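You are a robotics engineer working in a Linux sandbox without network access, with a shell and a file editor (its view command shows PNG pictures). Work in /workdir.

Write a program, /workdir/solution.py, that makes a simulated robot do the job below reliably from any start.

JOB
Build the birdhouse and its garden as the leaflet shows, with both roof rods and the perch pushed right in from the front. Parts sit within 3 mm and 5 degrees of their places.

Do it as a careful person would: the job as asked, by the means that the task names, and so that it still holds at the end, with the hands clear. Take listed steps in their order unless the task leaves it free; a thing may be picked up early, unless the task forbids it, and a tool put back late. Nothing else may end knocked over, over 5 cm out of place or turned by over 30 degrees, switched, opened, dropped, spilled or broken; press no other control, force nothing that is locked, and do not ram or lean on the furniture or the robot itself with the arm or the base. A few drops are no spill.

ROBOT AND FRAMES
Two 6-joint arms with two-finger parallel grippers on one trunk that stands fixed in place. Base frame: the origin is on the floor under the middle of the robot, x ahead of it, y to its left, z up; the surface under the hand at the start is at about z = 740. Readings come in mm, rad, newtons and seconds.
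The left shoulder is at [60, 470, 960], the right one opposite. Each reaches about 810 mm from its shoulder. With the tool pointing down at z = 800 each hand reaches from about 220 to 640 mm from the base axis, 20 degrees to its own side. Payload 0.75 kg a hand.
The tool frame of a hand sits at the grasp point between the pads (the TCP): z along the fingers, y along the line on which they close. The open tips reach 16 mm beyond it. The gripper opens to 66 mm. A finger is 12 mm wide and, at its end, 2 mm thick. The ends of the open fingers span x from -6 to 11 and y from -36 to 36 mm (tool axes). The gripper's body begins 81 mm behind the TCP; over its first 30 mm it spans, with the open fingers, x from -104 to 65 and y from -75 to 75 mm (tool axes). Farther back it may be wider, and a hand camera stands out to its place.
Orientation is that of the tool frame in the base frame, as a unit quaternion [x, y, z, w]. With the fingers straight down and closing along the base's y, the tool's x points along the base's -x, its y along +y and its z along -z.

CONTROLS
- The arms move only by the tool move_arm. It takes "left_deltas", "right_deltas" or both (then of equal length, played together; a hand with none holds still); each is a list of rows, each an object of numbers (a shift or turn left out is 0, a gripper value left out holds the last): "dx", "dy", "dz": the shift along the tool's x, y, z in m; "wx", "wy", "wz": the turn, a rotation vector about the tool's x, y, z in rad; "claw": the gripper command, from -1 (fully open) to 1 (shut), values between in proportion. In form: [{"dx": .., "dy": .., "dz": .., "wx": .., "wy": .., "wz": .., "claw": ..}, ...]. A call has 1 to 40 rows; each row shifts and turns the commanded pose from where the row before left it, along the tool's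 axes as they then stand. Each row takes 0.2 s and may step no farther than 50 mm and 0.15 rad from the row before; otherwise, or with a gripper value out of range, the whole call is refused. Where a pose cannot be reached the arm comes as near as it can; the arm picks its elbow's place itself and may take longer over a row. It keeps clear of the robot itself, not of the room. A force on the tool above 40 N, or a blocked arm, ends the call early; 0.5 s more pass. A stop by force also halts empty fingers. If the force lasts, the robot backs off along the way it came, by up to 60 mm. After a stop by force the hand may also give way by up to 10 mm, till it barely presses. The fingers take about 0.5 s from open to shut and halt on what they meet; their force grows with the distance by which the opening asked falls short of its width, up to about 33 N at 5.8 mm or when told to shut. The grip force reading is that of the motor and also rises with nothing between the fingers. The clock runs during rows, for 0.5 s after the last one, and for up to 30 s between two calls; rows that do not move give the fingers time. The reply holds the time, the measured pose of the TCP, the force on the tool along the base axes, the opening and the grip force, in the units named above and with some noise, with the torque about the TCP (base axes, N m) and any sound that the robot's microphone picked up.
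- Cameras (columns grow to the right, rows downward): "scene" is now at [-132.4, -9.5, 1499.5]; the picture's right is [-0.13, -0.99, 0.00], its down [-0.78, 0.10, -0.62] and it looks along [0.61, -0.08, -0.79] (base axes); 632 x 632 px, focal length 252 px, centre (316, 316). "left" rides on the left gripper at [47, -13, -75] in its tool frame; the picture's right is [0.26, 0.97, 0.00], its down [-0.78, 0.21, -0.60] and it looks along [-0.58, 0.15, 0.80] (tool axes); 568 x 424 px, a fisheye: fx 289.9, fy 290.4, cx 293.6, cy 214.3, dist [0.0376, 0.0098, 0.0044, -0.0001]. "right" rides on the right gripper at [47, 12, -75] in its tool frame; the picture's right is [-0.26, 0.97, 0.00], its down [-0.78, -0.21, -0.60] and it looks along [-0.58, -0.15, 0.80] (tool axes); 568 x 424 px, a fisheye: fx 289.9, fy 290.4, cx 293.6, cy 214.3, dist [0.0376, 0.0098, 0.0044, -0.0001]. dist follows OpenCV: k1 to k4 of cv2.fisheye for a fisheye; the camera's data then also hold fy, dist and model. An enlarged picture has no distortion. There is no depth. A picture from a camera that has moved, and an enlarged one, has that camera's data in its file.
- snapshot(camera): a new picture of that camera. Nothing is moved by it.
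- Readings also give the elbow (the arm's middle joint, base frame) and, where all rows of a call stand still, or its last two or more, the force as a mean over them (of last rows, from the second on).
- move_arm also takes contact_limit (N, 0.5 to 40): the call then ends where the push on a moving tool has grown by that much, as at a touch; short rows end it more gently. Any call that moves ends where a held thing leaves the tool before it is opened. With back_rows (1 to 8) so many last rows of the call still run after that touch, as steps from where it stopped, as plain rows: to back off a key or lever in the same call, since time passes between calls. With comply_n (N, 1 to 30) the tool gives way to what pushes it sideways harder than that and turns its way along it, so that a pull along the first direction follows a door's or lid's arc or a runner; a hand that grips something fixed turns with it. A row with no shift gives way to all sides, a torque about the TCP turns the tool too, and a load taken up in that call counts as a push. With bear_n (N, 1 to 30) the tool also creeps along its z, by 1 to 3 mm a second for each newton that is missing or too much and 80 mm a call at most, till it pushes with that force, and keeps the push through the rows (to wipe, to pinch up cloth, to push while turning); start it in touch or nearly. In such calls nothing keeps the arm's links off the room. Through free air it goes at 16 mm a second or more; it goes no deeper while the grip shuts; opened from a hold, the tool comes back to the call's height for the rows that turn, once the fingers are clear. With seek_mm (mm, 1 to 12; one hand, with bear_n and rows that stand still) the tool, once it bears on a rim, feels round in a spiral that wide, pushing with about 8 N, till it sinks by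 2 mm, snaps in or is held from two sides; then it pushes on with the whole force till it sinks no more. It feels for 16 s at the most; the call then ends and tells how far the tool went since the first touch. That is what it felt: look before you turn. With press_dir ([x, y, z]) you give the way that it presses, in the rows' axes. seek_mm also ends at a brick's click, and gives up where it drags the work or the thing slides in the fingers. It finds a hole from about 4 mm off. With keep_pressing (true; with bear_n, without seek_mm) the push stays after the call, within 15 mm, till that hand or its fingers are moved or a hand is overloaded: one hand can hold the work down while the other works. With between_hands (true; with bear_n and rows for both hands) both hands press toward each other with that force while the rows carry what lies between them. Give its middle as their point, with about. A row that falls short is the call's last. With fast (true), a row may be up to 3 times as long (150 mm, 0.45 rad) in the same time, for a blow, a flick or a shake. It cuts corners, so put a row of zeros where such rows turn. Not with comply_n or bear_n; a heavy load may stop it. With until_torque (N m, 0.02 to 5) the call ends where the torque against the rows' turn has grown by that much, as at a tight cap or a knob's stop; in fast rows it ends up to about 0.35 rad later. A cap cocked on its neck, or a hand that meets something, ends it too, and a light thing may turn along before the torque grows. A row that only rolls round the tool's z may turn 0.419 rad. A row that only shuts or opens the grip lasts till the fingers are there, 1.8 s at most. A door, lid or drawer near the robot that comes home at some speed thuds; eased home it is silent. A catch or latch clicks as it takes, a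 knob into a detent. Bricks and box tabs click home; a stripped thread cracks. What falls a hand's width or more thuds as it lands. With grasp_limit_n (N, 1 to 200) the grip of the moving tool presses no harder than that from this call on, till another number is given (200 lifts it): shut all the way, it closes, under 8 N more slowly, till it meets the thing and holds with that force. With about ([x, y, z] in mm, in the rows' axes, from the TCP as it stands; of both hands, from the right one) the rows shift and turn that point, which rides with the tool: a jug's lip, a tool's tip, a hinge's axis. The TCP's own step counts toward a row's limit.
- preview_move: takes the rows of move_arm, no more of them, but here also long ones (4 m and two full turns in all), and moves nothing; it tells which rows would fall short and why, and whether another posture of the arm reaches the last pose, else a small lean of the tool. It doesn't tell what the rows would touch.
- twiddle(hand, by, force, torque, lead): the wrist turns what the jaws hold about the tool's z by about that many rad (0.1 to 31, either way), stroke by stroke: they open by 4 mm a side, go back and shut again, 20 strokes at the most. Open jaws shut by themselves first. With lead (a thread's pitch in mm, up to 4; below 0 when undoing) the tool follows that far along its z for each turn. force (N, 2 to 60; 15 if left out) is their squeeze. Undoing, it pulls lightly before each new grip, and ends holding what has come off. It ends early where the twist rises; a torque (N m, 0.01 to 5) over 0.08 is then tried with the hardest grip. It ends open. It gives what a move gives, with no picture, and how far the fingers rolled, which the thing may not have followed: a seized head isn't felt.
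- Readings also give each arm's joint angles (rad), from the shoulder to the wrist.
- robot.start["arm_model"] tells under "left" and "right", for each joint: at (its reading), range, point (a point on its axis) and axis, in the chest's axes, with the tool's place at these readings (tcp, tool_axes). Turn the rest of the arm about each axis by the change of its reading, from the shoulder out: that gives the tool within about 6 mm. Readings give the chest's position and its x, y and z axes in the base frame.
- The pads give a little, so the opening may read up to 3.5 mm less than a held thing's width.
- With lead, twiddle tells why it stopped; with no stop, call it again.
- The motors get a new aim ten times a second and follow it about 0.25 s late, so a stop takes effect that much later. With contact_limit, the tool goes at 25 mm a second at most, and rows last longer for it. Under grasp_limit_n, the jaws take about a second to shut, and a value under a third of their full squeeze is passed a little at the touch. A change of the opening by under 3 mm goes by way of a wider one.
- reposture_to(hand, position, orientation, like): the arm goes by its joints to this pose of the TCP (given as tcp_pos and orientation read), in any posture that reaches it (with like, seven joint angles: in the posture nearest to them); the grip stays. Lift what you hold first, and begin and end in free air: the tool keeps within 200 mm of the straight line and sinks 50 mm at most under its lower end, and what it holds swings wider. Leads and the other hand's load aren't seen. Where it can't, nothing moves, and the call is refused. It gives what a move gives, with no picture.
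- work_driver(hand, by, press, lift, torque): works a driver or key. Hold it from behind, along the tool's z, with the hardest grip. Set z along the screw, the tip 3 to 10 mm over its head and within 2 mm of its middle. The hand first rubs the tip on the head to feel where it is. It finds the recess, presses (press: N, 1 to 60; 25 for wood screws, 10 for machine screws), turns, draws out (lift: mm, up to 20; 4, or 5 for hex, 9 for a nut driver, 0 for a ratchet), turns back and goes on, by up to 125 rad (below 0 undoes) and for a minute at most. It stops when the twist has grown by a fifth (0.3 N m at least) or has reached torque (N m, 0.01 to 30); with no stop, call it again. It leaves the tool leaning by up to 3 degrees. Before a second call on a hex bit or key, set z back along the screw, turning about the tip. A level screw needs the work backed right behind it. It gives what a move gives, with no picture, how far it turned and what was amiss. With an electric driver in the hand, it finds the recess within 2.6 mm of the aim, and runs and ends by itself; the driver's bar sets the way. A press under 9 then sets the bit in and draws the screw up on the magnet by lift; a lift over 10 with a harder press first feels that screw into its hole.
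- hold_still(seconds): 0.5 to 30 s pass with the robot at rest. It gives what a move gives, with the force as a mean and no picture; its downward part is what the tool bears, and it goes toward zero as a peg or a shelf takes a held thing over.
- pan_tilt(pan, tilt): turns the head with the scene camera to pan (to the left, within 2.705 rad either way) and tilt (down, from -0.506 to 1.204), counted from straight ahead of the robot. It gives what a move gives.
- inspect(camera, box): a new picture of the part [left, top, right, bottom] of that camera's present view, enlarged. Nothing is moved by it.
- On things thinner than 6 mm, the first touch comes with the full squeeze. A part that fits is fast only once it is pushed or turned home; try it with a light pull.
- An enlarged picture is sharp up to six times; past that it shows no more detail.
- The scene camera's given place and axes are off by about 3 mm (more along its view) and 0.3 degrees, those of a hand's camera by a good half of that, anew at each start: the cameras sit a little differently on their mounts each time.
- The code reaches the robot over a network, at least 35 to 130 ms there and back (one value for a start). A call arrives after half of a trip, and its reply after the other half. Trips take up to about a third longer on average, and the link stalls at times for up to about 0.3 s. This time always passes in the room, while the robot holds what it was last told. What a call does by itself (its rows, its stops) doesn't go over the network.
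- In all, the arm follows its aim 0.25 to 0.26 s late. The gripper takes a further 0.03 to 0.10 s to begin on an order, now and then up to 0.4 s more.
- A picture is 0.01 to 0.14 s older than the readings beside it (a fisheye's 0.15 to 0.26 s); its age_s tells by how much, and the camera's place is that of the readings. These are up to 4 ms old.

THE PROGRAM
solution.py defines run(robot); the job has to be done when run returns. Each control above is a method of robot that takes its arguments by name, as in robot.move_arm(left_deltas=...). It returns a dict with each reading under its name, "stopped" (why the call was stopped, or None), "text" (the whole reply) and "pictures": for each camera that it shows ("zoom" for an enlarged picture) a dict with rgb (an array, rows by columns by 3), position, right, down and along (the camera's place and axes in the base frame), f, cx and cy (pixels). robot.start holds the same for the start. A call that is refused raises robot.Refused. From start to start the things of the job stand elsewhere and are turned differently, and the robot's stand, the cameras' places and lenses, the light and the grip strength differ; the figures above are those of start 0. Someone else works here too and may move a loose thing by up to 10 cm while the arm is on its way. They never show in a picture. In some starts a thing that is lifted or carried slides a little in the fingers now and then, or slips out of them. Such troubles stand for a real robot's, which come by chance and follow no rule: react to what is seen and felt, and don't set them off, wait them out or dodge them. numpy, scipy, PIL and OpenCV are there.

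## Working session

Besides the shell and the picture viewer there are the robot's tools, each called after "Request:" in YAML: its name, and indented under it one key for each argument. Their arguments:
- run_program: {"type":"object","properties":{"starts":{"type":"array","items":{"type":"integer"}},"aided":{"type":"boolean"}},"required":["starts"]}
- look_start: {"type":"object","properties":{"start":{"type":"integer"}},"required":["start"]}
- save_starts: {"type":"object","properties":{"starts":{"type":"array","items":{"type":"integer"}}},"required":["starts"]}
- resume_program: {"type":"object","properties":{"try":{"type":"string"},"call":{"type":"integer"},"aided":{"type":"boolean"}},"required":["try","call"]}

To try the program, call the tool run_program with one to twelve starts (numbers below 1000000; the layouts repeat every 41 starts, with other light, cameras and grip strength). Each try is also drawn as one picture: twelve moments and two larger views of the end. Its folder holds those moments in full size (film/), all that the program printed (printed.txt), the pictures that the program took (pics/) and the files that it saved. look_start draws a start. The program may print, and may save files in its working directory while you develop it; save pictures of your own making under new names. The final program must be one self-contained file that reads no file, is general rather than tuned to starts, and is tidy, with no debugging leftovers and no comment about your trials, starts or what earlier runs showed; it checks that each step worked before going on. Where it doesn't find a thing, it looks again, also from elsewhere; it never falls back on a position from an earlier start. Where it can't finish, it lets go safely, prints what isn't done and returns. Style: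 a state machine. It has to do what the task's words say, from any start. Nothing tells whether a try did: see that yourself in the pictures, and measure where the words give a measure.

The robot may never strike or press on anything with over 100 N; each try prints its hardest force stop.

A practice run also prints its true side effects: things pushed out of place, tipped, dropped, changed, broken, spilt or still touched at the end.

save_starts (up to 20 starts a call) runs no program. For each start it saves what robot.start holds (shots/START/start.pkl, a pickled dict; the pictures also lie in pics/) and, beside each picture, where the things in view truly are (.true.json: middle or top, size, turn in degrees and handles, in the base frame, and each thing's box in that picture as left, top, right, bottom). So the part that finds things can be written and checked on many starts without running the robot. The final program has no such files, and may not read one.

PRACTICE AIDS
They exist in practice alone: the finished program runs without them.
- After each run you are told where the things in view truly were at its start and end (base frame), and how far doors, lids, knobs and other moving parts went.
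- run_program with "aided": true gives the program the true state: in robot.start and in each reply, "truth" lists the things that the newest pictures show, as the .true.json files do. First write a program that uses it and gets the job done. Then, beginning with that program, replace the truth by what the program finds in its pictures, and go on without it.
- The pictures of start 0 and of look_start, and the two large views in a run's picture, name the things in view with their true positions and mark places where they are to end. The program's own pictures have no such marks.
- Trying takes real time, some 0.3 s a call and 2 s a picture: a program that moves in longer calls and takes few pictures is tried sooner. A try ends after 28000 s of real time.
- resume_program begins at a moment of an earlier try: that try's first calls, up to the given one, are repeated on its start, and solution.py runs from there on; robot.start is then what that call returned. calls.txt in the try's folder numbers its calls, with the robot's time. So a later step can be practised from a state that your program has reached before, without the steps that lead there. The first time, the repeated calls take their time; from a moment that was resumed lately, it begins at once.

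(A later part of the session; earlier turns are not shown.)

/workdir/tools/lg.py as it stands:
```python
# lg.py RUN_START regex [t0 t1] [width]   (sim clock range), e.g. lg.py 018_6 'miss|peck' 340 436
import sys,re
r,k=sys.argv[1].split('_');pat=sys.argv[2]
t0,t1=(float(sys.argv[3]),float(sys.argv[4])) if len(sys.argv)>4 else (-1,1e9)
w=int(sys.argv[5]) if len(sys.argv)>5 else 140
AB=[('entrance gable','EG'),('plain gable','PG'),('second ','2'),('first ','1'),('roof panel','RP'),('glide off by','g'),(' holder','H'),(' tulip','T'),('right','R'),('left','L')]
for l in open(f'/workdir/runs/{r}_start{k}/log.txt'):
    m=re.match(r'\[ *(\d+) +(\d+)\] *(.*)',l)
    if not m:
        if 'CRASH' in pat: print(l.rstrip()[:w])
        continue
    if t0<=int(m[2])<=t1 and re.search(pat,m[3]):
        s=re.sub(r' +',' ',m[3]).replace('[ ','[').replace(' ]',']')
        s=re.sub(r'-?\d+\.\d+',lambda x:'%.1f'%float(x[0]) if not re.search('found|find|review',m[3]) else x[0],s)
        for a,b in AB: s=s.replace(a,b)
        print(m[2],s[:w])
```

Request:
run_program:
  starts: [76,117,199,193,201]

```text
start 76: the program ran to its end; ended at 954 s after 710 calls; force stops 0; side effects: none; picture: runs/036_start76/film.png
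truly, at the start (base frame, mm): birdhouse floor middle [555.0, 127.0, 749.0], turned 90.0 degrees; plain gable middle [630.0, 482.0, 818.0], turned -3.0 degrees; entrance gable middle [627.0, 425.0, 818.0], turned -3.0 degrees; side wall middle [624.0, 374.0, 796.0], turned -3.0 degrees; roof panel middle [624.0, -82.0, 787.0], turned 168.0 degrees; side wall middle [621.0, 320.0, 796.0], turned -3.0 degrees; roof panel middle [617.0, -136.0, 787.0], turned 168.0 degrees; ridge board middle [631.0, -29.0, 771.0], turned -7.0 degrees; picket fence middle [432.0, 359.0, 770.0], turned -14.0 degrees; wooden tulip middle [387.0, 181.0, 767.0], turned 45.0 degrees; picket fence middle [420.0, 311.0, 770.0], turned -14.0 degrees; wooden tulip middle [417.0, 536.0, 767.0], turned 64.0 degrees; roof rod middle [415.0, -96.0, 765.0], turned -3.0 degrees; roof rod middle [370.0, -93.0, 765.0], turned -3.0 degrees; perch middle [500.0, -44.0, 746.0], turned 1.0 degrees; rod rest middle [415.0, -100.0, 754.0], turned -3.0 degrees
truly, at the end (base frame, mm): birdhouse floor middle [464.0, 125.0, 749.0], turned -80.0 degrees; plain gable middle [540.0, 138.0, 821.0], turned -80.0 degrees; entrance gable middle [445.0, 122.0, 821.0], turned -80.0 degrees; side wall middle [485.0, 181.0, 799.0], turned 10.0 degrees; roof panel middle [487.0, 168.0, 868.0], turned 100.0 degrees; side wall middle [503.0, 79.0, 799.0], turned 10.0 degrees; roof panel middle [501.0, 93.0, 868.0], turned -80.0 degrees; ridge board middle [494.0, 130.0, 892.0], turned -170.0 degrees; picket fence middle [381.0, 62.0, 773.0], turned 100.0 degrees; wooden tulip middle [397.0, 175.0, 777.0], turned -155.0 degrees; picket fence middle [364.0, 156.0, 773.0], turned 100.0 degrees; wooden tulip middle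 [418.0, 56.0, 777.0], turned 10.0 degrees; roof rod middle [475.0, 170.0, 873.0], turned -80.0 degrees; roof rod middle [489.0, 86.0, 873.0], turned -80.0 degrees; perch middle [427.0, 119.0, 801.0], turned 86.0 degrees; garden holder middle [439.0, 383.0, 747.0], turned -104.0 degrees
done 14 setbacks 2 ['The birdhouse and its garden are built.']

start 117: the program ran to its end; ended at 944 s after 702 calls; force stops 0; side effects: none; picture: runs/036_start117/film.png
truly, at the start (base frame, mm): birdhouse floor middle [555.0, 127.0, 749.0], turned 90.0 degrees; plain gable middle [630.0, 482.0, 818.0], turned -3.0 degrees; entrance gable middle [627.0, 425.0, 818.0], turned -3.0 degrees; side wall middle [624.0, 374.0, 796.0], turned -3.0 degrees; roof panel middle [624.0, -82.0, 787.0], turned 168.0 degrees; side wall middle [621.0, 320.0, 796.0], turned -3.0 degrees; roof panel middle [617.0, -136.0, 787.0], turned 168.0 degrees; ridge board middle [631.0, -29.0, 771.0], turned -7.0 degrees; picket fence middle [432.0, 359.0, 770.0], turned -14.0 degrees; wooden tulip middle [387.0, 181.0, 767.0], turned 45.0 degrees; picket fence middle [420.0, 311.0, 770.0], turned -14.0 degrees; wooden tulip middle [417.0, 536.0, 767.0], turned 64.0 degrees; roof rod middle [415.0, -96.0, 765.0], turned -3.0 degrees; roof rod middle [370.0, -93.0, 765.0], turned -3.0 degrees; perch middle [500.0, -44.0, 746.0], turned 1.0 degrees; rod rest middle [415.0, -100.0, 754.0], turned -3.0 degrees
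truly, at the end (base frame, mm): birdhouse floor middle [456.0, 133.0, 749.0], turned -74.0 degrees; plain gable middle [530.0, 154.0, 821.0], turned -74.0 degrees; entrance gable middle [436.0, 127.0, 821.0], turned -74.0 degrees; side wall middle [470.0, 191.0, 799.0], turned 15.0 degrees; roof panel middle [474.0, 178.0, 868.0], turned 106.0 degrees; side wall middle [498.0, 91.0, 799.0], turned 16.0 degrees; roof panel middle [495.0, 104.0, 868.0], turned -74.0 degrees; ridge board middle [485.0, 141.0, 892.0], turned -164.0 degrees; picket fence middle [379.0, 61.0, 773.0], turned 105.0 degrees; wooden tulip middle [384.0, 175.0, 777.0], turned -119.0 degrees; picket fence middle [353.0, 154.0, 773.0], turned 106.0 degrees; wooden tulip middle [416.0, 60.0, 777.0], turned -143.0 degrees; roof rod middle [462.0, 179.0, 873.0], turned -74.0 degrees; roof rod middle [485.0, 97.0, 873.0], turned -74.0 degrees; perch middle [419.0, 122.0, 801.0], turned 104.0 degrees; garden holder middle [439.0, 383.0, 747.0], turned -104.0 degrees
done 14 setbacks 2 ['The birdhouse and its garden are built.']

start 199: the program ran to its end; ended at 952 s after 703 calls; force stops 0; side effects: none; picture: runs/036_start199/film.png
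truly, at the start (base frame, mm): birdhouse floor middle [555.0, 127.0, 749.0], turned 90.0 degrees; plain gable middle [629.0, 482.0, 818.0], turned -3.0 degrees; entrance gable middle [626.0, 425.0, 818.0], turned -3.0 degrees; side wall middle [624.0, 374.0, 796.0], turned -3.0 degrees; roof panel middle [624.0, -82.0, 787.0], turned 168.0 degrees; side wall middle [621.0, 320.0, 796.0], turned -3.0 degrees; roof panel middle [618.0, -136.0, 787.0], turned 168.0 degrees; ridge board middle [631.0, -29.0, 771.0], turned -7.0 degrees; picket fence middle [432.0, 360.0, 770.0], turned -14.0 degrees; wooden tulip middle [387.0, 181.0, 767.0], turned 45.0 degrees; picket fence middle [420.0, 311.0, 770.0], turned -14.0 degrees; wooden tulip middle [417.0, 536.0, 767.0], turned 64.0 degrees; roof rod middle [415.0, -96.0, 765.0], turned -3.0 degrees; roof rod middle [370.0, -93.0, 765.0], turned -3.0 degrees; perch middle [500.0, -43.0, 746.0], turned 1.0 degrees; rod rest middle [415.0, -100.0, 754.0], turned -3.0 degrees
truly, at the end (base frame, mm): birdhouse floor middle [447.0, 122.0, 749.0], turned -83.0 degrees; plain gable middle [523.0, 132.0, 821.0], turned -83.0 degrees; entrance gable middle [427.0, 120.0, 821.0], turned -83.0 degrees; side wall middle [470.0, 178.0, 799.0], turned 7.0 degrees; roof panel middle [471.0, 164.0, 868.0], turned 97.0 degrees; side wall middle [483.0, 75.0, 799.0], turned 7.0 degrees; roof panel middle [481.0, 88.0, 868.0], turned -83.0 degrees; ridge board middle [476.0, 126.0, 892.0], turned -173.0 degrees; picket fence middle [361.0, 62.0, 773.0], turned 97.0 degrees; wooden tulip middle [382.0, 174.0, 777.0], turned 32.0 degrees; picket fence middle [348.0, 158.0, 773.0], turned 97.0 degrees; wooden tulip middle [397.0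, 55.0, 777.0], turned -139.0 degrees; roof rod middle [460.0, 167.0, 873.0], turned -83.0 degrees; roof rod middle [471.0, 83.0, 873.0], turned -83.0 degrees; perch middle [409.0, 118.0, 801.0], turned 91.0 degrees; garden holder middle [440.0, 383.0, 747.0], turned -105.0 degrees
done 14 setbacks 1 ['The birdhouse and its garden are built.']

start 193: the program ran to its end; ended at 1161 s after 771 calls; force stops 1, the hardest at 41 N; side effects: none; picture: runs/036_start193/film.png
truly, at the start (base frame, mm): birdhouse floor middle [431.0, -62.0, 749.0], turned -122.0 degrees; plain gable middle [567.0, 288.0, 818.0], turned -2.0 degrees; entrance gable middle [565.0, 231.0, 818.0], turned -2.0 degrees; side wall middle [563.0, 180.0, 796.0], turned -2.0 degrees; roof panel middle [578.0, -319.0, 787.0], turned 169.0 degrees; side wall middle [560.0, 126.0, 796.0], turned -2.0 degrees; roof panel middle [573.0, -373.0, 787.0], turned 169.0 degrees; ridge board middle [584.0, -265.0, 771.0], turned -6.0 degrees; picket fence middle [397.0, 159.0, 770.0], turned 8.0 degrees; wooden tulip middle [315.0, 101.0, 767.0], turned 30.0 degrees; picket fence middle [404.0, 110.0, 770.0], turned 8.0 degrees; wooden tulip middle [631.0, -25.0, 767.0], turned 7.0 degrees; roof rod middle [367.0, -321.0, 765.0], turned -3.0 degrees; roof rod middle [322.0, -318.0, 765.0], turned -3.0 degrees; perch middle [452.0, -288.0, 746.0], turned 157.0 degrees; rod rest middle [367.0, -325.0, 754.0], turned -3.0 degrees
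truly, at the end (base frame, mm): birdhouse floor middle [402.0, -507.0, 845.0], turned -150.0 degrees; plain gable middle [440.0, -578.0, 755.0], turned -151.0 degrees; entrance gable middle [439.0, -579.0, 852.0], turned -150.0 degrees; side wall middle [475.0, -532.0, 800.0], turned 69.0 degrees; roof panel middle [496.0, -601.0, 805.0], turned 70.0 degrees; side wall middle [429.0, -562.0, 759.0], turned 27.0 degrees; roof panel middle [429.0, -639.0, 805.0], turned 170.0 degrees; ridge board middle [475.0, -644.0, 804.0], turned 119.0 degrees; picket fence middle [465.0, -519.0, 929.0], turned -149.0 degrees; picket fence middle [404.0, 108.0, 770.0], turned 8.0 degrees; wooden tulip middle [631.0, -25.0, 767.0], turned 7.0 degrees; roof rod middle [502.0, -603.0, 816.0], turned -120.0 degrees; roof rod middle [428.0, -645.0, 816.0], turned 114.0 degrees; perch middle [429.0, -561.0, 868.0], turned -116.0 degrees; rod rest middle [367.0, -325.0, 754.0], turned -3.0 degrees
done 12 setbacks 12 ['Not done: right fence, yellow tulip.']

start 201: the program ran to its end; ended at 972 s after 702 calls; force stops 0; side effects: none; picture: runs/036_start201/film.png
truly, at the start (base frame, mm): birdhouse floor middle [411.0, 79.0, 749.0], turned 176.0 degrees; plain gable middle [509.0, 411.0, 818.0], turned 10.0 degrees; entrance gable middle [519.0, 355.0, 818.0], turned 10.0 degrees; side wall middle [528.0, 305.0, 796.0], turned 10.0 degrees; roof panel middle [530.0, -140.0, 787.0], turned 176.0 degrees; side wall middle [538.0, 252.0, 796.0], turned 10.0 degrees; roof panel middle [531.0, -194.0, 787.0], turned 176.0 degrees; ridge board middle [530.0, -86.0, 771.0], turned 1.0 degrees; picket fence middle [384.0, 321.0, 770.0], turned 2.0 degrees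; wooden tulip middle [303.0, 307.0, 767.0], turned 35.0 degrees; picket fence middle [385.0, 271.0, 770.0], turned 2.0 degrees; wooden tulip middle [266.0, 179.0, 767.0], turned -151.0 degrees; roof rod middle [325.0, -129.0, 765.0], turned 1.0 degrees; roof rod middle [280.0, -129.0, 765.0], turned 1.0 degrees; perch middle [413.0, -105.0, 746.0], turned -146.0 degrees; rod rest middle [325.0, -133.0, 754.0], turned 1.0 degrees
truly, at the end (base frame, mm): birdhouse floor middle [417.0, 121.0, 749.0], turned -81.0 degrees; plain gable middle [493.0, 134.0, 821.0], turned -81.0 degrees; entrance gable middle [397.0, 118.0, 821.0], turned -81.0 degrees; side wall middle [439.0, 177.0, 799.0], turned 9.0 degrees; roof panel middle [441.0, 164.0, 868.0], turned 99.0 degrees; side wall middle [455.0, 75.0, 799.0], turned 9.0 degrees; roof panel middle [453.0, 88.0, 868.0], turned -81.0 degrees; ridge board middle [447.0, 126.0, 892.0], turned 9.0 degrees; picket fence middle [333.0, 59.0, 773.0], turned -81.0 degrees; wooden tulip middle [351.0, 172.0, 777.0], turned -177.0 degrees; picket fence middle [318.0, 154.0, 773.0], turned -81.0 degrees; wooden tulip middle [369.0, 53.0, 777.0], turned 5.0 degrees; roof rod middle [442.0, 82.0, 873.0], turned -81.0 degrees; roof rod middle [429.0, 166.0, 873.0], turned -81.0 degrees; perch middle [379.0, 115.0, 801.0], turned 113.0 degrees; garden holder middle [383.0, 345.0, 747.0], turned -88.0 degrees
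done 14 setbacks 7 ['The birdhouse and its garden are built.']
```

View /workdir/runs/036_start193/film.png

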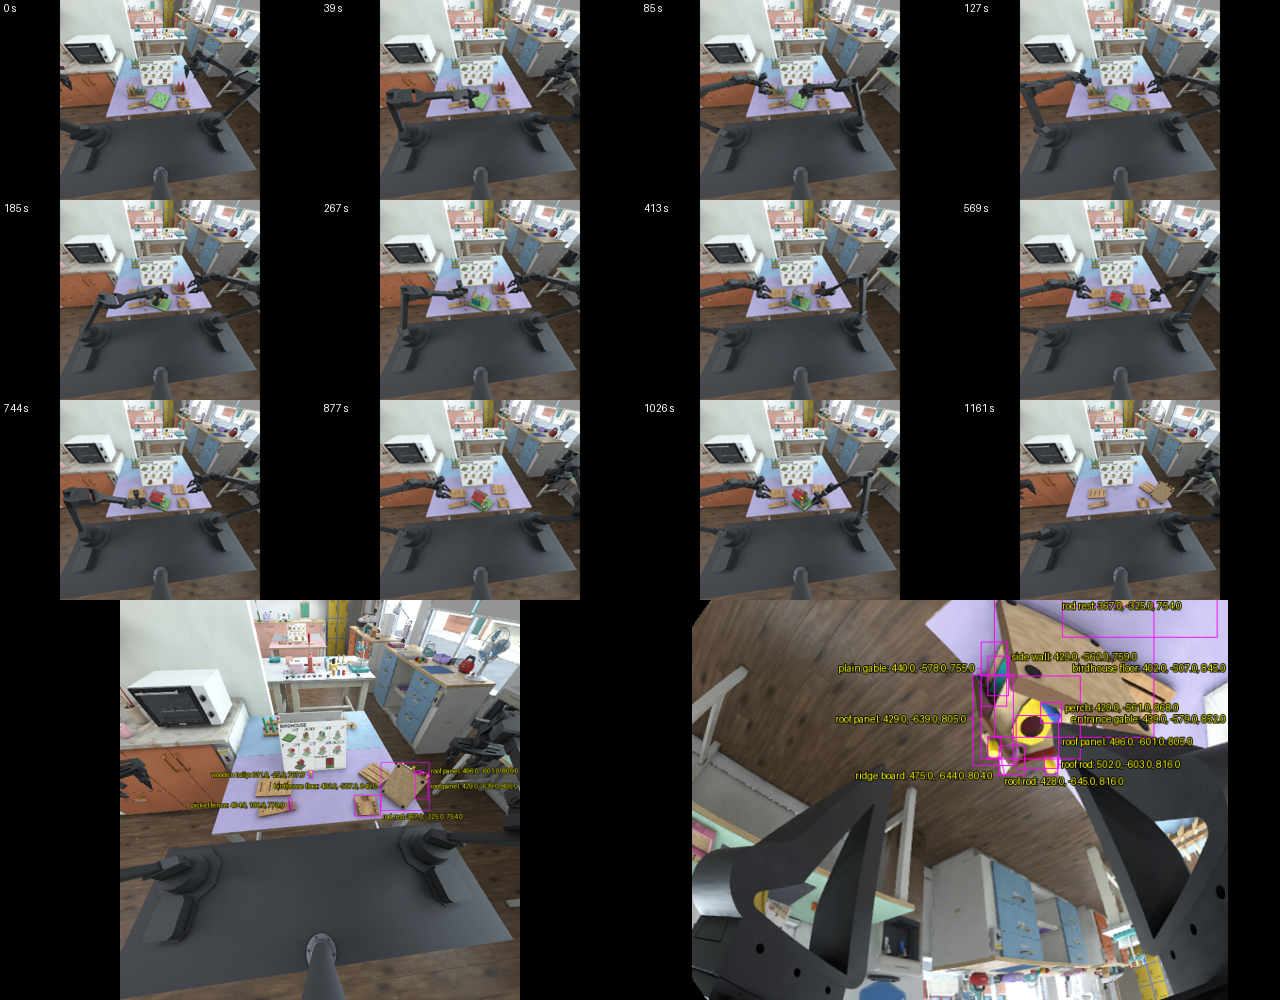

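```bash
cd /workdir && python3 tools/events.py 036 | cut -c1-220 | head -70
```

```text
036_117 1870s 267:lean 281:slid(entrance gable 0mm 5d) 365:pass(ridge) 415:gone(roof holder) 491:says:stopped in row 3 (left hand): the held thing left the t 491:!arrange the left arm was stopped: stopped in row 3 (left 
036_193 2131s 268:pass(first wall) 320:lean 346:slid(plain gable 0mm 4d) 651:!check the perch does not sit right  797:says:stopped in row 13 (right hand): the held thing left the 797:!arrange the right arm was stopped: s
036_199 1934s 272:lean 286:slid(entrance gable 0mm 5d) 336:lean 349:slid(plain gable 1mm 4d) 390:pass(ridge) 445:gone(roof holder) 787:route4
036_201 1972s 143:slid(plain gable 11mm 2d) 179:!place the entrance gable has slid in the fingers  537:says:stopped in row 10 (right hand): the held thing left the 537:!arrange the right arm was stopped: stopped in row 1
036_76 1918s 358:pass(ridge) 415:gone(roof holder) 680:route4 705:!check the perch does not sit right 
```

```bash
cd /workdir && python3 tools/events.py 036 | grep 036_193 | fold -w 200; python3 tools/lg.py 036_193 '.' 985 1170 190 | grep -v "^.*fit " | head -120
```

```text
036_193 2131s 268:pass(first wall) 320:lean 346:slid(plain gable 0mm 4d) 651:!check the perch does not sit right  797:says:stopped in row 13 (right hand): the held thing left the 797:!arrange the righ
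t arm was stopped: stopped in row 13 (right hand):  808:gone(floor) 832:says:stopped in row 13 (right hand): the held thing left the 832:!arrange the right arm was stopped: stopped in row 13 (right ha
nd):  843:gone(floor) 866:says:stopped in row 13 (right hand): the held thing left the 866:!arrange the right arm was stopped: stopped in row 13 (right hand):  900:says:stopped in row 14 (right hand):
 the held thing left the 900:!arrange the right arm was stopped: stopped in row 14 (right hand):  911:gone(floor) 934:says:stopped in row 12 (right hand): the held thing left the 934:!arrange the righ
t arm was stopped: stopped in row 12 (right hand):  954:surp(floor 8) 974:says:stopped in row 13 (right hand): the
993 learn R 36 L over [-0.8 0.5 -3.1] [-0.6 1.9 0.0]
993 surprise [-3.2 1.1 -2.2]
997 g [0.4 0.6 0.1] [4.2 0.7 -0.8] 13.0
997 learn R 36 L over [1.4 0.6 -5.0] [-0.6 2.4 -0.1]
997 surprise [-2.0 2.3 0.3]
999 g [-1.2 -0.9 -0.5] [-0.2 -0.5 -0.4] 13.0
1000 g [0.7 0.4 -0.0] [1.9 0.7 -2.4] 13.0
1002 g [4.8 -4.0 5.5] [0. -4.9 9.4] 12.8
1004 g [0.4 0.8 -0.3] [3.9 1.8 -2.3] 13.1
1005 g [2.1 -2.5 2.7] [0.2 -2.3 4.5] 12.5
1007 g [0.5 -1.4 -0.9] [1.2 0.9 -2.] 13.2
1008 g [-1.0 0.7 0.7] [4.4 0.9 -1.7] 13.1
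1010 g [3.0 -4. 5.3] [-1.1 -6.2 9.6] 12.9
1011 g [-0.1 -0.4 -1.0] [2.4 1.2 -2.8] 13.2
1013 g [-0.2 -0.3 -0.1] [2.5 1.3 -1.9] 13.1
1015 g [0.6 -1.0 1.1] [1. -0.7 -0.1] 12.9
1015 closed in floor [1.6 2.5 -0.8]
1016 gripped floor 8.1
1020 g [-9.4 -4.8 -2.9] [-6.3 -11.2 4.5] 13.9
1022 SAYS stopped in row 5 (R hand): the force on the tool passed its limit at 41 N (the readings are from after the stop); the commanded pose is now the measured one
1022 SETBACK arrange the R arm was stopped: stopped in row 5 (R hand): the force on the tool passed its limit at 41 N (the readings are from after the stop); the commanded pose is now the measure
1022 STATE recover call 692
1026 g [-4.1 2.1 -4.5] [3.2 3.3 -6.7] 18.4
1031 STATE choose call 696
1031 review doubts floor 257.90 0.00 0.02
1031 review doubts floor 1241.00 0.00 0.04
1031 find floor [(50, 0.33, [661.0, 482.0, 758.0], -13), (0, 0.0, [846.0, -6.0, 758.0], -149), (0, 0.0, [849.0, -33.0, 758.0], -109)]
1031 review doubts roofH 53.00 0.00 0.02
1031 review doubts roofH 136.00 0.01 0.06
1031 find roofH [(11468, 0.98, [603.0, -455.0, 740.0], -146), (11449, 0.98, [602.0, -456.0, 740.0], 123), (11417, 0.98, [602.0, -457.0, 740.0], 33)]
1031 found roofH [602.19 -454.61 749.5] -145.30 0.82
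1031 STATE arrange call 701
1031 site [382.9 -124.0] 161.6 score 11.7 now [18.4] [0.7 3.4]
1031 plan floor -> 4 R cost 17.9 pad [48. -101. 3.] z [-0.5 0.5 -0.7] xz -0.7 flip 1
1043 SETBACK arrange the floor is not seen where it should be 
1043 STATE recover call 705
1052 STATE choose call 706
1052 review doubts floor 257.90 0.00 0.02
1052 review doubts floor 1241.00 0.00 0.06
1052 find floor [(99, 0.33, [664.0, 505.0, 758.0], -16), (85, 0.44, [332.0, -623.0, 758.0], -57), (30, 0.33, [656.0, 468.0, 758.0], 166)]
1052 STATE arrange call 711
1052 site [382.9 -124.0] 161.6 score 11.7 now [18.4] [0.7 3.4]
1052 plan floor -> 4 R cost 18.9 pad [48. -101. 3.] z [-0.5 0.5 -0.7] xz -0.7 flip 1
1062 SETBACK arrange the floor is not seen where it should be 
1062 STATE recover call 714
1071 STATE choose call 715
1071 find floor [(762, 0.35, [444.0, -576.0, 758.0], 36), (754, 0.35, [439.0, -580.0, 758.0], 29), (742, 0.34, [443.0, -577.0, 758.0], 35)]
1071 STATE seek call 717
1078 find floor [(722, 0.34, [437.0, -579.0, 758.0], 32), (718, 0.34, [435.0, -578.0, 758.0], 30), (676, 0.31, [444.0, -575.0, 758.0], 32)]
1088 find floor [(10, 0.21, [810.0, -69.0, 758.0], -31), (5, 0.31, [827.0, 84.0, 758.0], -98), (4, 0.31, [765.0, 21.0, 758.0], -89)]
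1088 find floor [(777, 0.4, [450.0, -577.0, 758.0], 24), (25, 0.21, [824.0, -233.0, 758.0], -72), (4, 0.31, [797.0, -285.0, 758.0], 127)]
1103 find floor [(15, 0.33, [798.0, 50.0, 758.0], 65), (15, 0.33, [768.0, 111.0, 758.0], 178), (15, 0.33, [801.0, 8.0, 758.0], 44)]
1103 find floor [(0, 0.0, [826.0, -168.0, 758.0], -3), (0, 0.0, [839.0, -175.0, 758.0], -106), (0, 0.0, [832.0, 21.0, 758.0], -161)]
1114 find floor [(127, 0.33, [361.0, -553.0, 758.0], -20), (0, 0.0, [848.0, -190.0, 758.0], 170), (0, 0.0, [286.0, -140.0, 758.0], 82)]
1114 find floor [(552, 0.3, [452.0, -570.0, 758.0], 28), (552, 0.3, [452.0, -570.0, 758.0], 28), (0, 0.0, [845.0, 26.0, 758.0], -101)]
1128 find floor [(80, 0.99, [334.0, -374.0, 758.0], -82), (0, 0.0, [836.0, -41.0, 758.0], -13), (0, 0.0, [389.0, -357.0, 758.0], 151)]
1128 find floor [(1270, 0.53, [453.0, -567.0, 758.0], 29), (0, 0.0, [823.0, -29.0, 758.0], -3), (0, 0.0, [834.0, -95.0, 758.0], -174)]
1144 find floor [(80, 0.86, [290.0, 43.0, 758.0], 29), (0, 0.0, [822.0, -48.0, 758.0], -179), (0, 0.0, [852.0, 81.0, 758.0], -65)]
1144 find floor [(0, 0.0, [849.0, -144.0, 758.0], 19), (0, 0.0, [830.0, -37.0, 758.0], 179), (0, 0.0, [852.0, 76.0, 758.0], -85)]
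1153 find floor [(15, 0.3, [809.0, -54.0, 758.0], -63), (0, 0.0, [856.0, -104.0, 758.0], -172), (0, 0.0, [792.0, -302.0, 758.0], -144)]
1153 find floor [(5, 0.31, [839.0, -148.0, 758.0], -66), (0, 0.0, [863.0, -149.0, 758.0], 33), (0, 0.0, [843.0, -162.0, 758.0], 0)]
1153 SETBACK seek the floor is nowhere to be seen 
```

```bash
cd /workdir && cat src/h_hands.py
```

```text
# ---------------------------------------------------------------- handling

PECKS = 9
# For each push home: how far beyond the seat it aims, its speed and its stir.
PUSHES = [(2.5, 6, 0), (5, 3, 2), (8, 3, 4), (12, 4, 5), (14, 4, 6)]


class Bench:
    """The two arms and their eyes: the skills that the job is made of."""

    def __init__(self, robot):
        self.world = World()
        self.arms = left, right = Arm(robot, "left"), Arm(robot, "right")
        left.other, right.other = right, left
        self.world.links += [*left.limbs, *left.fingers, *right.limbs, *right.fingers]
        self.eyes = Eyes(robot, self.world)
        self.floor = self.world["floor"]

    def travel(self, arm, joints):
        """Takes an arm through free air to a posture."""
        if np.abs(joints - arm.joints).max() > 0.02:
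            arm.follow(arm.paced(route(self.world, arm, joints), 36))

    def stand_aside(self, arm):
        """Draws an arm in and swings it out of the scene camera's view of the table."""
        self.travel(arm, np.array([0.45 * arm.sign, -0.45, 1.95, 0, 1.45, 0]))

    def watch(self, arm, postures=()):
        """Sets an idle arm aside with its camera on the house, clear of the other arm in these postures."""
        ghosts = [ghost for joints in postures for ghost in arm.other.ghosts(joints)]
        joints = vantage(self.world, arm, place_of(self.floor.pose, (0, 10, 60)), 400, 1.8 * arm.sign, 0.5, more=ghosts)
        if np.abs(joints - arm.joints).max() > 0.15 or room(self.world, arm, arm.joints[None], ghosts)[0] < 10:
            self.travel(arm, joints)
        if arm.held is None and arm.gap < WIDEST - 5:
            arm.grip(WIDEST)

    def search(self, arm, thing, spot, radius):
        """Seeks a thing with a hand's camera around a spot, and with the head's all over the table."""
        return self.eyes.find(thing, [self.eyes.view(arm.camera, [spot], radius), self.eyes.overview()])

    def scout(self, arm, thing, spot, distance):
        """Takes a hand to where it sees a spot of the table from the side, and seeks a thing there."""
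        target, azimuth = np.r_[spot[:2], TABLE_Z + 40], RANDOM.uniform(1.7, 2.3) * arm.sign
        self.stand_aside(arm.other)
        self.travel(arm, vantage(self.world, arm, target, distance, azimuth, RANDOM.uniform(0.75, 1.1)))
        arm.grip(WIDEST)
        self.search(arm, thing, target, 0.6 * distance)

    def calibrate(self, arm):
        """Looks at the things on an arm's side in several postures, from high up at first."""
        far, near = ("wall holder", "garden holder") if arm.sign > 0 else ("roof holder", "rod rest")
        views = [("floor", 400, 1.0, 0), (far, 380, 1.1, 0.8), (near, 290, 1.4, -1.5), ("floor", 280, 1.1, 2.2)]
        for name, distance, elevation, roll in views[len(arm.sightings):]:
            base = self.world[name]
            points = extent_of(*self.world.group(base))
            x, y, _ = arm.shoulder[:3, 3] - points.mean(0)
            self.travel(arm, vantage(self.world, arm, points.mean(0), distance, np.arctan2(y, x), elevation, roll))
            self.eyes.look(base, base, points, [arm], 40)

    def examine(self, arm, part):
        """Looks at a thing that a hand is about to grip, with the base that it stands on or near."""
        if part is arm.other.held:
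            self.eyes.look(part, None, extent_of(part), self.arms)
            return
        bases = [self.world[name] for name in BASES if self.world[name].known]
        distances = [base.shape.distance(carry(inverse(base.pose), [part.middle]))[0] for base in bases]
        base = part.parent or (bases[np.argmin(distances)] if min(distances) < 60 else None)
        try:
            self.eyes.look(part, base, extent_of(part), [arm], 15 if base is None else 45)
        except Unseen as unseen:
            if part.parent is None and part is not base and self.search(arm, part, part.middle, part.shape.radius + 40):
                raise Setback(f"the {part.name} has moved") from unseen
            raise

    def close_in(self, plan):
        """Brings the fingers to their place at a thing, looking as often as is needed."""
        arm, part = plan.arm, plan.part

        def pads_to_go():
            return place_of(gripping_pose(plan), PAD) - place_of(arm.hand.pose, PAD)

        def surprise():
            expected = pads_to_go()
            self.examine(arm, part)
            log("  surprise", pads_to_go() - expected)  #DBG
            if norm(pads_to_go() - expected) > 20:
                raise Setback(f"the {part.name} has moved")
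            return norm(pads_to_go() - expected)

        if plan.opening < arm.gap - 3:
            arm.grip(plan.opening)
        self.travel(arm, arm.solve(gripping_pose(plan) @ shift(z=-STANDOFF), plan.flip))
        if abs(plan.opening - arm.gap) > 0.7:
            arm.grip(plan.opening)
        narrow = plan.opening - plan.width < 5
        if surprise() > (1.5 if narrow else 3):
            arm.glide(gripping_pose(plan) @ shift(z=-14 if narrow else -32))
            surprise()
        tool = gripping_pose(plan)
        arm.way_back = tool @ shift(z=-STANDOFF)
        if narrow:
            for aside in (0, 1.3, -1.3, 2.6, -2.6):
                arm.settle(tool @ shift(0, aside, -9), 1, 2)
                arm.glide(tool @ shift(0, aside, 0.5), speed=4, gain=0)
                if pads_to_go() @ tool[:3, 2] < 2.5:
                    break
        else:
            arm.settle(tool @ shift(z=-18 if part.shape.axis.any() else -28), min((plan.opening - plan.width) / 5, 2.2))
            arm.settle(tool, 1.3)
        if norm(pads_to_go()) > 3.7:
            raise Setback(f"the fingers are held up short of the {part.name}")
        log("closed in", part.name, pads_to_go())  #DBG

    def grasp(self, plan):
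        """Shuts the fingers on a thing and checks its width."""
        self.close_in(plan)
        plan.arm.grip(0)
        log("gripped", plan.part.name, plan.arm.gap)  #DBG
        if not plan.width - 4 < plan.arm.gap < plan.width + 2.5:
            raise Setback(f"the fingers missed the {plan.part.name}")

    def push(self, plan):
        """Slides a part over the table with the shut fingertips."""
        self.close_in(plan)
        plan.arm.way_back = None
        plan.arm.glide(pose(plan.slide) @ gripping_pose(plan), speed=7, gain=0)
        self.let_go(plan.arm, plan.opening)

    def take(self, plan):
        """Grips a part; the pads square it up between them."""
        arm, part = plan.arm, plan.part
        self.grasp(plan)
        offset = step_of(about(-PAD, inverse(arm.hand.pose) @ part.pose @ plan.grip)) * (1, 0, 1, 0, 1, 0)
        part.parent, part.local = arm.hand, about(PAD, nudge(offset)) @ inverse(plan.grip)
        arm.held, arm.errand, arm.way_back = part, plan, None

    def lift(self, arm):
        """Raises the held part, slowly till it is out of its holder."""
        start = arm.hand.pose
        arm.glide(shift(z=14) @ start, speed=6, gain=0)
        arm.glide(shift(z=LIFT) @ start)

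    def hand_over(self, giving, held_out, taking):
        """Holds a part out to the other hand and lets go once that has it."""
        self.travel(giving.arm, held_out)
        self.take(taking)
        giving.arm.held = None
        self.let_go(giving.arm, giving.opening)
        self.watch(giving.arm)

    def bring(self, arm, seat, twin, flip):
        """Carries the held part to where it hovers before its seat."""
        arm.held.local = arm.held.local @ inverse(twin)
        joints = arm.solve(seat.pose_at([seat.hover, 0]) @ inverse(arm.held.local), flip)
        self.watch(arm.other, joints)
        self.travel(arm, joints[0])

    def oversee(self, part, seat):
        """Looks at a part and its seat with all cameras that have them in view."""
        points = np.vstack([extent_of(part), carry(seat.pose_at(0), part.shape.corners)])
        arms = [arm for arm in self.arms if arm.held is part or arm.camera.faces(part.middle)]
        self.eyes.look(part, seat.base, points, arms, max(60 - part.shape.radius, 15))
        log("  miss", seat.name, np.array(seat.miss(part.pose)) / (1, 1, DEG), step_of(inverse(seat.pose_at(0)) @ part.pose) / np.repeat([1, DEG], 3), "pad", place_of(inverse(part.local), PAD))  #DBG

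    def insert(self, arm, seat):
        """Pecks the held part through each narrow place of its way in, then pushes it home."""
        part, tries, hold, level = arm.held, Counter(), arm.held.local, seat.way[2] < 0.5

        def tool(depth):
            return seat.pose_at(depth) @ inverse(part.local)

        def miss():
            return seat.miss(part.pose)

        def past(gate):
            return miss().out < gate - (4.5 if level and gate == seat.gates[0] else 1.7)

        def look():
            self.oversee(part, seat)
            slide = step_of(about(-PAD, part.local @ inverse(hold)))
            if miss().out > seat.gates[0] + 2 and (norm(slide[:3]) > 5 or norm(slide[3:]) > 7 * DEG):
                raise Setback(f"the {part.name} has slid in the fingers")
            return part.middle

        def line_up(depth, tolerance):
            for _ in range(3):
                out, aside, turned_by = miss()
                if abs(out - depth) > 2.2 or aside > tolerance or turned_by > 1.2 * tolerance * DEG:
                    arm.glide(tool(depth), speed=14 if out > depth + 20 else 7, gain=0.5)

        seen_at = look()
        if miss().out > seat.gates[0] and miss().aside > 4:
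            line_up(max(miss().out, seat.hover - 6), 4)
        while tries[None] < len(PUSHES):
            gate = next((gate for gate in seat.gates if not past(gate)), None)
            tries[gate] += 1
            if gate is None:
                beyond, speed, stir = PUSHES[tries[None] - 1]
                arm.press(tool(-beyond), seat.way, speed, stir)
            elif tries[gate] > PECKS:
                raise Setback(f"the {part.name} does not go in")
            elif level and tries[gate] % 2 == 0 and miss().aside < 2:
                arm.press(tool(gate - 8 - tries[gate]), seat.way, 3, 2)
            else:
                if tries[gate] > 1:
                    back = gate + (8 if level else 3) - miss().out
                    arm.glide(pose(seat.way * back) @ arm.hand.pose, speed=7, gain=0)
                if tries[gate] > 1 or miss().out > gate + 1:
                    line_up(gate + 3, 2)
                    if tries[gate] > 1 or norm(part.middle - seen_at) > 24:
                        seen_at = look()
                    line_up(gate + 3, 0.7)
                arm.press(tool(gate - (7 if level else 5)), seat.way, 4)
            log("  peck", gate, tries[gate], np.array(miss()) / (1, 1, DEG))  #DBG
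            if gate is None or level:
                seen_at = look()
                if miss().out < 0.9:
                    return

    def withdraw(self, arm, seat):
        """Draws the held part back along its way in, if it is there; tells whether it comes."""
        part = arm.held
        for stride in (14, 25, 50, 100):
            out, aside, _ = seat.miss(part.pose)
            if aside > 30 or out > seat.hover - 3:
                break
            poses = seat.pose_at(np.linspace(out, min(out + stride, seat.hover), 5))
            arm.glide(*(poses[1:] @ inverse(poses[0]) @ arm.hand.pose), speed=7, gain=0)
            if out < seat.gates[0] - 3:
                self.oversee(part, seat)
                if seat.miss(part.pose).out < out + 4:
                    return False
        return True

    def let_go(self, arm, gap, base=None):
        """Takes the push off, opens the fingers to a gap and draws them back."""
        if arm.held is not None:
            arm.held.attach(base)
            arm.held = None
        arm.follow(arm.joints[None], 0, comply_n=30)
        arm.grip(gap)
        arm.way_back = arm.hand.pose @ shift(z=-STANDOFF)
        self.back_off(arm)

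    def set_down(self, arm):
        """Lays the held part on a free place of the table."""
        self.travel(arm, plan_setting_down(self.world, arm))
        self.let_go(arm, arm.gap + 10)

    def back_off(self, arm):
        """Draws the fingers back the way they came, if they are at a thing."""
        goal, arm.way_back = arm.way_back, None
        if goal is not None:
            arm.glide(goal)

    def drag(self, plan):
        """Slides the floor along a way, looking every few centimetres how it follows."""
        arm, floor = plan.arm, self.floor
        self.grasp(plan)
        arm.way_back = None
        for piece in np.array_split(plan.slide, (len(plan.slide) + 2) // 3):
            hold = flattened(inverse(floor.pose) @ arm.hand.pose @ inverse(plan.grip)) @ plan.grip
            arm.glide(*(piece @ hold), speed=10, gain=0)
            lag = (piece[-1] @ hold - arm.hand.pose)[:2, 3]
            if 4 < norm(lag) < 18:
                arm.glide(shift(*lag) @ piece[-1] @ hold, speed=10, gain=0)
            floor.local = floor.pose @ flattened(inverse(floor.pose) @ arm.hand.pose @ inverse(hold))
            self.eyes.look(floor, floor, extent_of(floor), [arm])
            log("  dragged", floor.pose[:2, 3], heading(floor.pose) / DEG, "off", step_of(inverse(piece[-1]) @ floor.pose) / np.repeat([1, DEG], 3))  #DBG
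            if arm.gap < plan.width - 4:
                raise Setback("the floor slipped from the fingers")
        self.let_go(arm, plan.opening)
```

```bash
cd /workdir && cat src/i_job.py
```

```text
# ---------------------------------------------------------------- the job

# A transfer that costs more than this is a reason to think of sliding the floor.
EASY = 2.5
TRIES_A_GRIP = 4
SKEWS = np.array([5, 10, 15, 20]) * DEG
MOST_SETBACKS, MOST_DRAGS, MOST_PUSHES, MOST_STATES = 9, 14, 12, 400


class Job:
    """The state machine. Each state is a method that returns the next one; a setback leads to `recover`."""

    def __init__(self, robot):
        self.bench = Bench(robot)
        self.world, self.arms, self.eyes = self.bench.world, self.bench.arms, self.bench.eyes
        self.steps = leaflet_steps(self.world["floor"])
        self.seats = [seat for step in self.steps for seat in step]
        self.boards = [seat for seat in self.seats if seat.name.endswith(("gable", "wall"))]
        self.ridge = next(seat for seat in self.seats if seat.name == "ridge")
        self.pins = [seat for seat in self.seats if seat.name.endswith(("rod", "perch"))]
        self.world.homes += [(seat.shape, seat.base, seat.local) for seat in self.seats]
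        self.plan, self.trouble, self.failures, self.lost_at = None, None, [], {}
        self.counts = Counter()
        self.bearable = -1

    @property
    def troubles(self):
        return Setback, self.eyes.robot.Refused, ValueError

    def run(self, state):
        for _ in range(MOST_STATES):
            note("state", self, state.__name__)  #DBG
            try:
                state = state()
            except self.troubles as trouble:
                print(f"{state.__name__}: {trouble}")
                log("SETBACK", state.__name__, trouble, "" if isinstance(trouble, Setback) else __import__("traceback").format_exc())  #DBG
                self.counts["setbacks"] += 1
                self.trouble, state = trouble, self.recover
            if state is None or self.counts["setbacks"] > MOST_SETBACKS:
                break
        self.finish()

    def parts_for(self, seat):
        if seat.part is not None:
            return [seat.part]
        return [part for part in self.world.things.values()
                if part.shape is seat.shape and all(other.part is not part for other in self.seats)]

    def work(self):
        """The open seats in their order, each with a part for it."""
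        pairs = {}
        for seat in self.seats:
            if not seat.done:
                pairs[next(part for part in self.parts_for(seat) if part not in pairs)] = seat
        return list(pairs.items())

    def choices(self):
        """The parts and open seats of the leaflet's present step."""
        step = next((step for step in self.steps if not all(seat.done for seat in step)), [])
        return [(part, seat) for seat in step if not seat.done for part in self.parts_for(seat)]

    def wanted(self):
        """The things whose places must be known for the present step."""
        return [self.world[name] for name in BASES] + [part for part, _ in self.choices()]

    def tries(self):
        """How often the present plan has met a setback."""
        return sum(failed is self.plan for failed in self.failures)

    def forget(self, thing):
        """Marks a thing's place as unknown, so that it is sought again."""
        if thing.known:
            self.lost_at[thing] = thing.middle
        thing.parent = thing.local = None
        self.unseat(thing)

    def unseat(self, part):
        for seat in self.seats:
            if seat.part is part:
                seat.part, seat.done = None, False

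    def make_room(self):
        """Takes the other arm out of the way of the planned pick."""
        plan = self.plan
        self.bench.watch(plan.arm.other, plan.arm.solve(pick_stages(gripping_pose(plan)), plan.flip))

    def survey(self):
        """Finds the table and the kit with the arms out of the view."""
        for arm in self.arms:
            self.bench.stand_aside(arm)
        self.eyes.survey()
        self.counts["surveys"] += 1
        return self.choose

    def calibrate(self):
        """Lets each arm learn from its camera where its hand truly is."""
        for arm in self.arms:
            self.bench.stand_aside(arm.other)
            self.bench.calibrate(arm)
        self.counts["calibrations"] += 1
        return self.choose

    def choose(self):
        """Decides what to move next."""
        self.plan = None
        if not self.counts["surveys"]:
            return self.survey
        self.eyes.review()
        if any(arm.held is not None for arm in self.arms):
            return self.resume
        choices = self.choices()
        if not all(thing.known for thing in self.wanted()):
            return self.seek
        if not choices:
            return self.verify
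        if not self.counts["calibrations"]:
            return self.calibrate
        self.plan = cheapest(plan_transfer(self.world, self.arms, *choice, self.failures) for choice in choices)
        if self.bearable < np.inf and (self.plan is None or self.plan.cost > self.bearable):
            return self.arrange
        if self.plan is None or self.plan.cost > HANDOVER_COST + 0.5:
            relays = [plan_relay(self.world, self.arms, *choice, self.failures) for choice in choices]
            self.plan = cheapest([self.plan, *relays])
        return self.stretch if self.plan is None else self.pick

    def stretch(self):
        """Seeks the least skew with which a hand gets at a part that is just out of its reach."""
        for skew in SKEWS:
            self.plan = cheapest(planner(self.world, self.arms, part, seat, self.failures, side * skew)
                                 for part, seat in self.choices() if part is not seat.part
                                 for planner in (plan_transfer, plan_relay) for side in (1, -1))
            if self.plan is not None:
                log("  skew", self.plan.skew / DEG)  #DBG
                return self.pick
        return self.dislodge

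    def resume(self):
        """Goes on with the part that a hand holds, once the other hand has set a leaning board upright."""
        arm, choices = next(arm for arm in self.arms if arm.held is not None), self.choices()
        self.plan = arm.errand
        if self.plan.seat not in self.seats or any(seat is self.plan.seat for _, seat in choices):
            return self.bring
        mending = cheapest(plan_transfer(self.world, [arm.other], part, seat, self.failures)
                           for part, seat in choices if part is seat.part)
        self.plan = mending or self.plan
        return self.put_down if mending is None else self.pick

    def seek(self):
        """Looks for a missing thing with the arms aside, then from the hands: where it was last, then all over."""
        thing = next(thing for thing in self.wanted() if thing.local is None)
        for arm in self.arms:
            self.bench.stand_aside(arm)
        self.eyes.review()
        spots = [(arm, (self.world.near_edge + 220, y * arm.sign), 420) for arm in self.arms for y in (300, 40)]
        if thing in self.lost_at:
            spot = self.lost_at[thing]
            spots = [(arm, spot, 330) for arm in sorted(self.arms, key=lambda arm: -arm.sign * spot[1])] + spots
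        for arm, spot, distance in spots:
            if not thing.known and spot[1] * arm.sign > -150:
                with contextlib.suppress(Setback):
                    self.bench.scout(arm, thing, spot, distance)
        if not thing.known:
            raise Setback(f"the {thing.name} is nowhere to be seen")
        return self.choose

    def dislodge(self):
        """Pushes a part that no hand can fetch to a better spot."""
        part = self.choices()[0][0]
        self.bearable = -1
        self.counts["pushes"] += 1
        if part.parent is None and self.counts["pushes"] <= MOST_PUSHES:
            self.plan = plan_push(self.world, self.arms, part)
        if self.plan is None:
            self.counts["dead ends"] += 1
            self.forget(part)
            raise Setback(f"no hand can bring the {part.name} to its place")
        log("  plan push", part.name, self.plan.slide, self.plan.cost)  #DBG
        self.make_room()
        self.bench.push(self.plan)
        self.forget(part)
        return self.choose

    def arrange(self):
        """Slides the floor toward where the hands reach the coming seats, clearing tulips from its way first."""
        reluctance = 1.5 + 0.25 * sum(seat.done for seat in self.seats) - 2 * self.counts["dead ends"]
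        way, tulips = plan_drag(self.world, self.arms, self.work(), reluctance)
        self.plan = cheapest(plan_parking(self.world, self.arms, tulip, self.failures) for tulip in tulips)
        if self.plan is not None:
            return self.pick
        if not tulips and self.counts["drags"] < MOST_DRAGS:
            self.plan = plan_leg(self.world, self.arms, way, self.failures)
        if self.plan is None:
            self.bearable = np.inf
            return self.choose
        self.counts["drags"] += 1
        self.counts["dead ends"] = 0
        note("plan", self.plan)  #DBG
        self.make_room()
        self.bench.drag(self.plan)
        self.bearable = EASY if len(self.plan.slide) == len(way) else -1
        return self.choose

    def pick(self):
        """Takes the part; one that is already in line with its seat is only gripped, to be pushed home."""
        plan = self.plan
        note("plan", plan)  #DBG
        self.make_room()
        self.bench.take(plan)
        if plan.seat.part is not plan.part:
            self.bench.lift(plan.arm)
            return self.bring
        self.unseat(plan.part)
        self.counts[plan.seat] += 1
        miss = plan.seat.miss(plan.part.pose)
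        in_line = miss.aside < 3 and miss.turned < 8 * DEG
        return self.place if in_line and self.counts[plan.seat] % 3 and not plan.passes_on else self.withdraw

    def withdraw(self):
        """Takes the held part out of its seat for a new try; one that sticks is left there."""
        arm = self.plan.arm
        if not self.bench.withdraw(arm, self.plan.seat):
            return self.release
        if isinstance(self.trouble, Unseen) and self.tries() > 1:
            self.bench.stand_aside(arm)
        if self.tries() < TRIES_A_GRIP and arm.other.held is None and not self.ridge.done:
            self.plan = None
            return self.check_boards
        self.eyes.review()
        return self.bring if self.tries() < TRIES_A_GRIP else self.put_down

    def bring(self):
        """Carries the part to its seat, if this hand can put it in as it is held."""
        plan = self.plan
        placing = None if plan.passes_on else plan_placing(self.world, plan.arm, plan.seat, self.tries())
        if placing is None:
            return self.pass_on if plan.arm.other.held is None else self.put_down
        self.bench.bring(plan.arm, plan.seat, *placing)
        return self.place

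    def pass_on(self):
        """Gives the part to the other hand, which can bring it to its seat."""
        giving = self.plan._replace(grip=inverse(self.plan.part.local))
        holds = rate_holds(self.world, self.arms, giving.part, giving.seat)
        taking, held_out = plan_handover(self.world, giving, holds)
        if taking is None:
            raise Setback(f"the {giving.part.name} cannot go in as it is held")
        note("plan", taking)  #DBG
        try:
            self.bench.hand_over(giving, held_out, taking)
        finally:
            if taking.arm.held is not None:
                self.plan = taking
        return self.bring

    def put_down(self):
        """Lays a part that is badly held on the table, to find and pick it afresh."""
        arm, part = self.plan.arm, self.plan.part
        self.bench.set_down(arm)
        self.forget(part)
        return self.choose

    def place(self):
        """Puts the part into its seat."""
        self.bench.insert(self.plan.arm, self.plan.seat)
        return self.release

    def release(self):
        """Lets go of the part in its seat."""
        plan = self.plan
        plan.seat.part = plan.part
        self.bench.let_go(plan.arm, min(plan.width + 6, plan.opening), plan.seat.base)
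        return self.check

    def measure(self, seat, millimetres, degrees):
        """Looks whether a seat's part sits within these bounds; if not, the seat is open again."""
        seat.done = False
        self.bench.oversee(seat.part, seat)
        if seat.holds(seat.part.pose, millimetres, degrees):
            seat.part.local, seat.done = seat.local, True

    def check(self):
        """Looks whether the part sits."""
        seat, self.plan = self.plan.seat, None
        if seat not in self.seats:
            self.bench.oversee(seat.part, seat)
            return self.choose
        self.measure(seat, 2, 1.5 if seat in self.boards else 3.5)
        if not seat.done:
            raise Setback(f"the {seat.name} does not sit right")
        log("DONE", seat.name)  #DBG
        self.counts["setbacks"], self.counts["dead ends"], self.bearable = 0, 0, EASY
        seat.part.sighted = seat.part.pose
        if seat in self.pins and all(pin.done for pin in self.pins):
            return self.check_pins
        return self.check_boards if seat in self.boards else self.choose

    def check_boards(self):
        """Looks whether the boards that the ridge does not yet tie still stand upright."""
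        for seat in self.boards:
            if seat.done and (seat.part.sighted is None or not seat.holds(seat.part.sighted, 2, 1.5)):
                self.measure(seat, 2, 1.5)
                log("LEANS", seat.name, not seat.done)  #DBG
        return self.choose

    def check_pins(self):
        """Looks whether the rods and the perch are still right in, since pushing one jogs the others."""
        for seat in self.pins:
            if self.counts[seat] < 2:
                self.measure(seat, 1.5, 4)
                log("JOGGED", seat.name, not seat.done)  #DBG
        return self.choose

    def verify(self):
        """Measures every part of the finished house; those that others do not lock can still be put right."""
        for arm in sorted(self.arms, key=lambda arm: norm(arm.hand.pose[:3, 3] - self.world["floor"].middle)):
            self.bench.watch(arm)
        for seat in reversed(self.seats):
            with contextlib.suppress(Unseen):
                self.measure(seat, 2.5, 4.2)
            if not seat.done and seat in self.pins + self.steps[-1]:
                return self.choose
        return None

    def recover(self):
        """Gets the hand out of where it is and forgets what has turned out wrong."""
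        plan, bench = self.plan, self.bench
        if isinstance(self.trouble, Unseen) and all(arm.held is not self.trouble.thing for arm in self.arms):
            self.counts[self.trouble.thing] += 1
            if self.counts[self.trouble.thing] % 2 == 0:
                self.forget(self.trouble.thing)
        if plan is not None:
            self.failures.append(plan)
        for arm in self.arms:
            if arm.held is not None and arm.gap < arm.errand.width - 4:
                self.forget(arm.held)
                arm.held = None
            if arm.held is None and arm.shut:
                bench.let_go(arm, arm.gap + 4.5)
            bench.back_off(arm)
        if plan is None:
            return self.choose
        if plan.arm.held is not None:
            return self.withdraw
        self.plan = None
        bench.stand_aside(plan.arm)
        return self.choose

    def finish(self):
        """Takes the hands clear and tells what is not done."""
        for arm in self.arms:
            try:
                self.bench.back_off(arm)
                if arm.held is not None:
                    self.bench.set_down(arm)
                self.bench.stand_aside(arm)
            except self.troubles as trouble:
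                print(f"finish: {trouble}")
        missing = [seat.name for seat in self.seats if not seat.done]
        print("Not done: " + ", ".join(missing) + "." if missing else "The birdhouse and its garden are built.")


def run(robot):
    job = Job(robot)
    job.run(job.survey)
```

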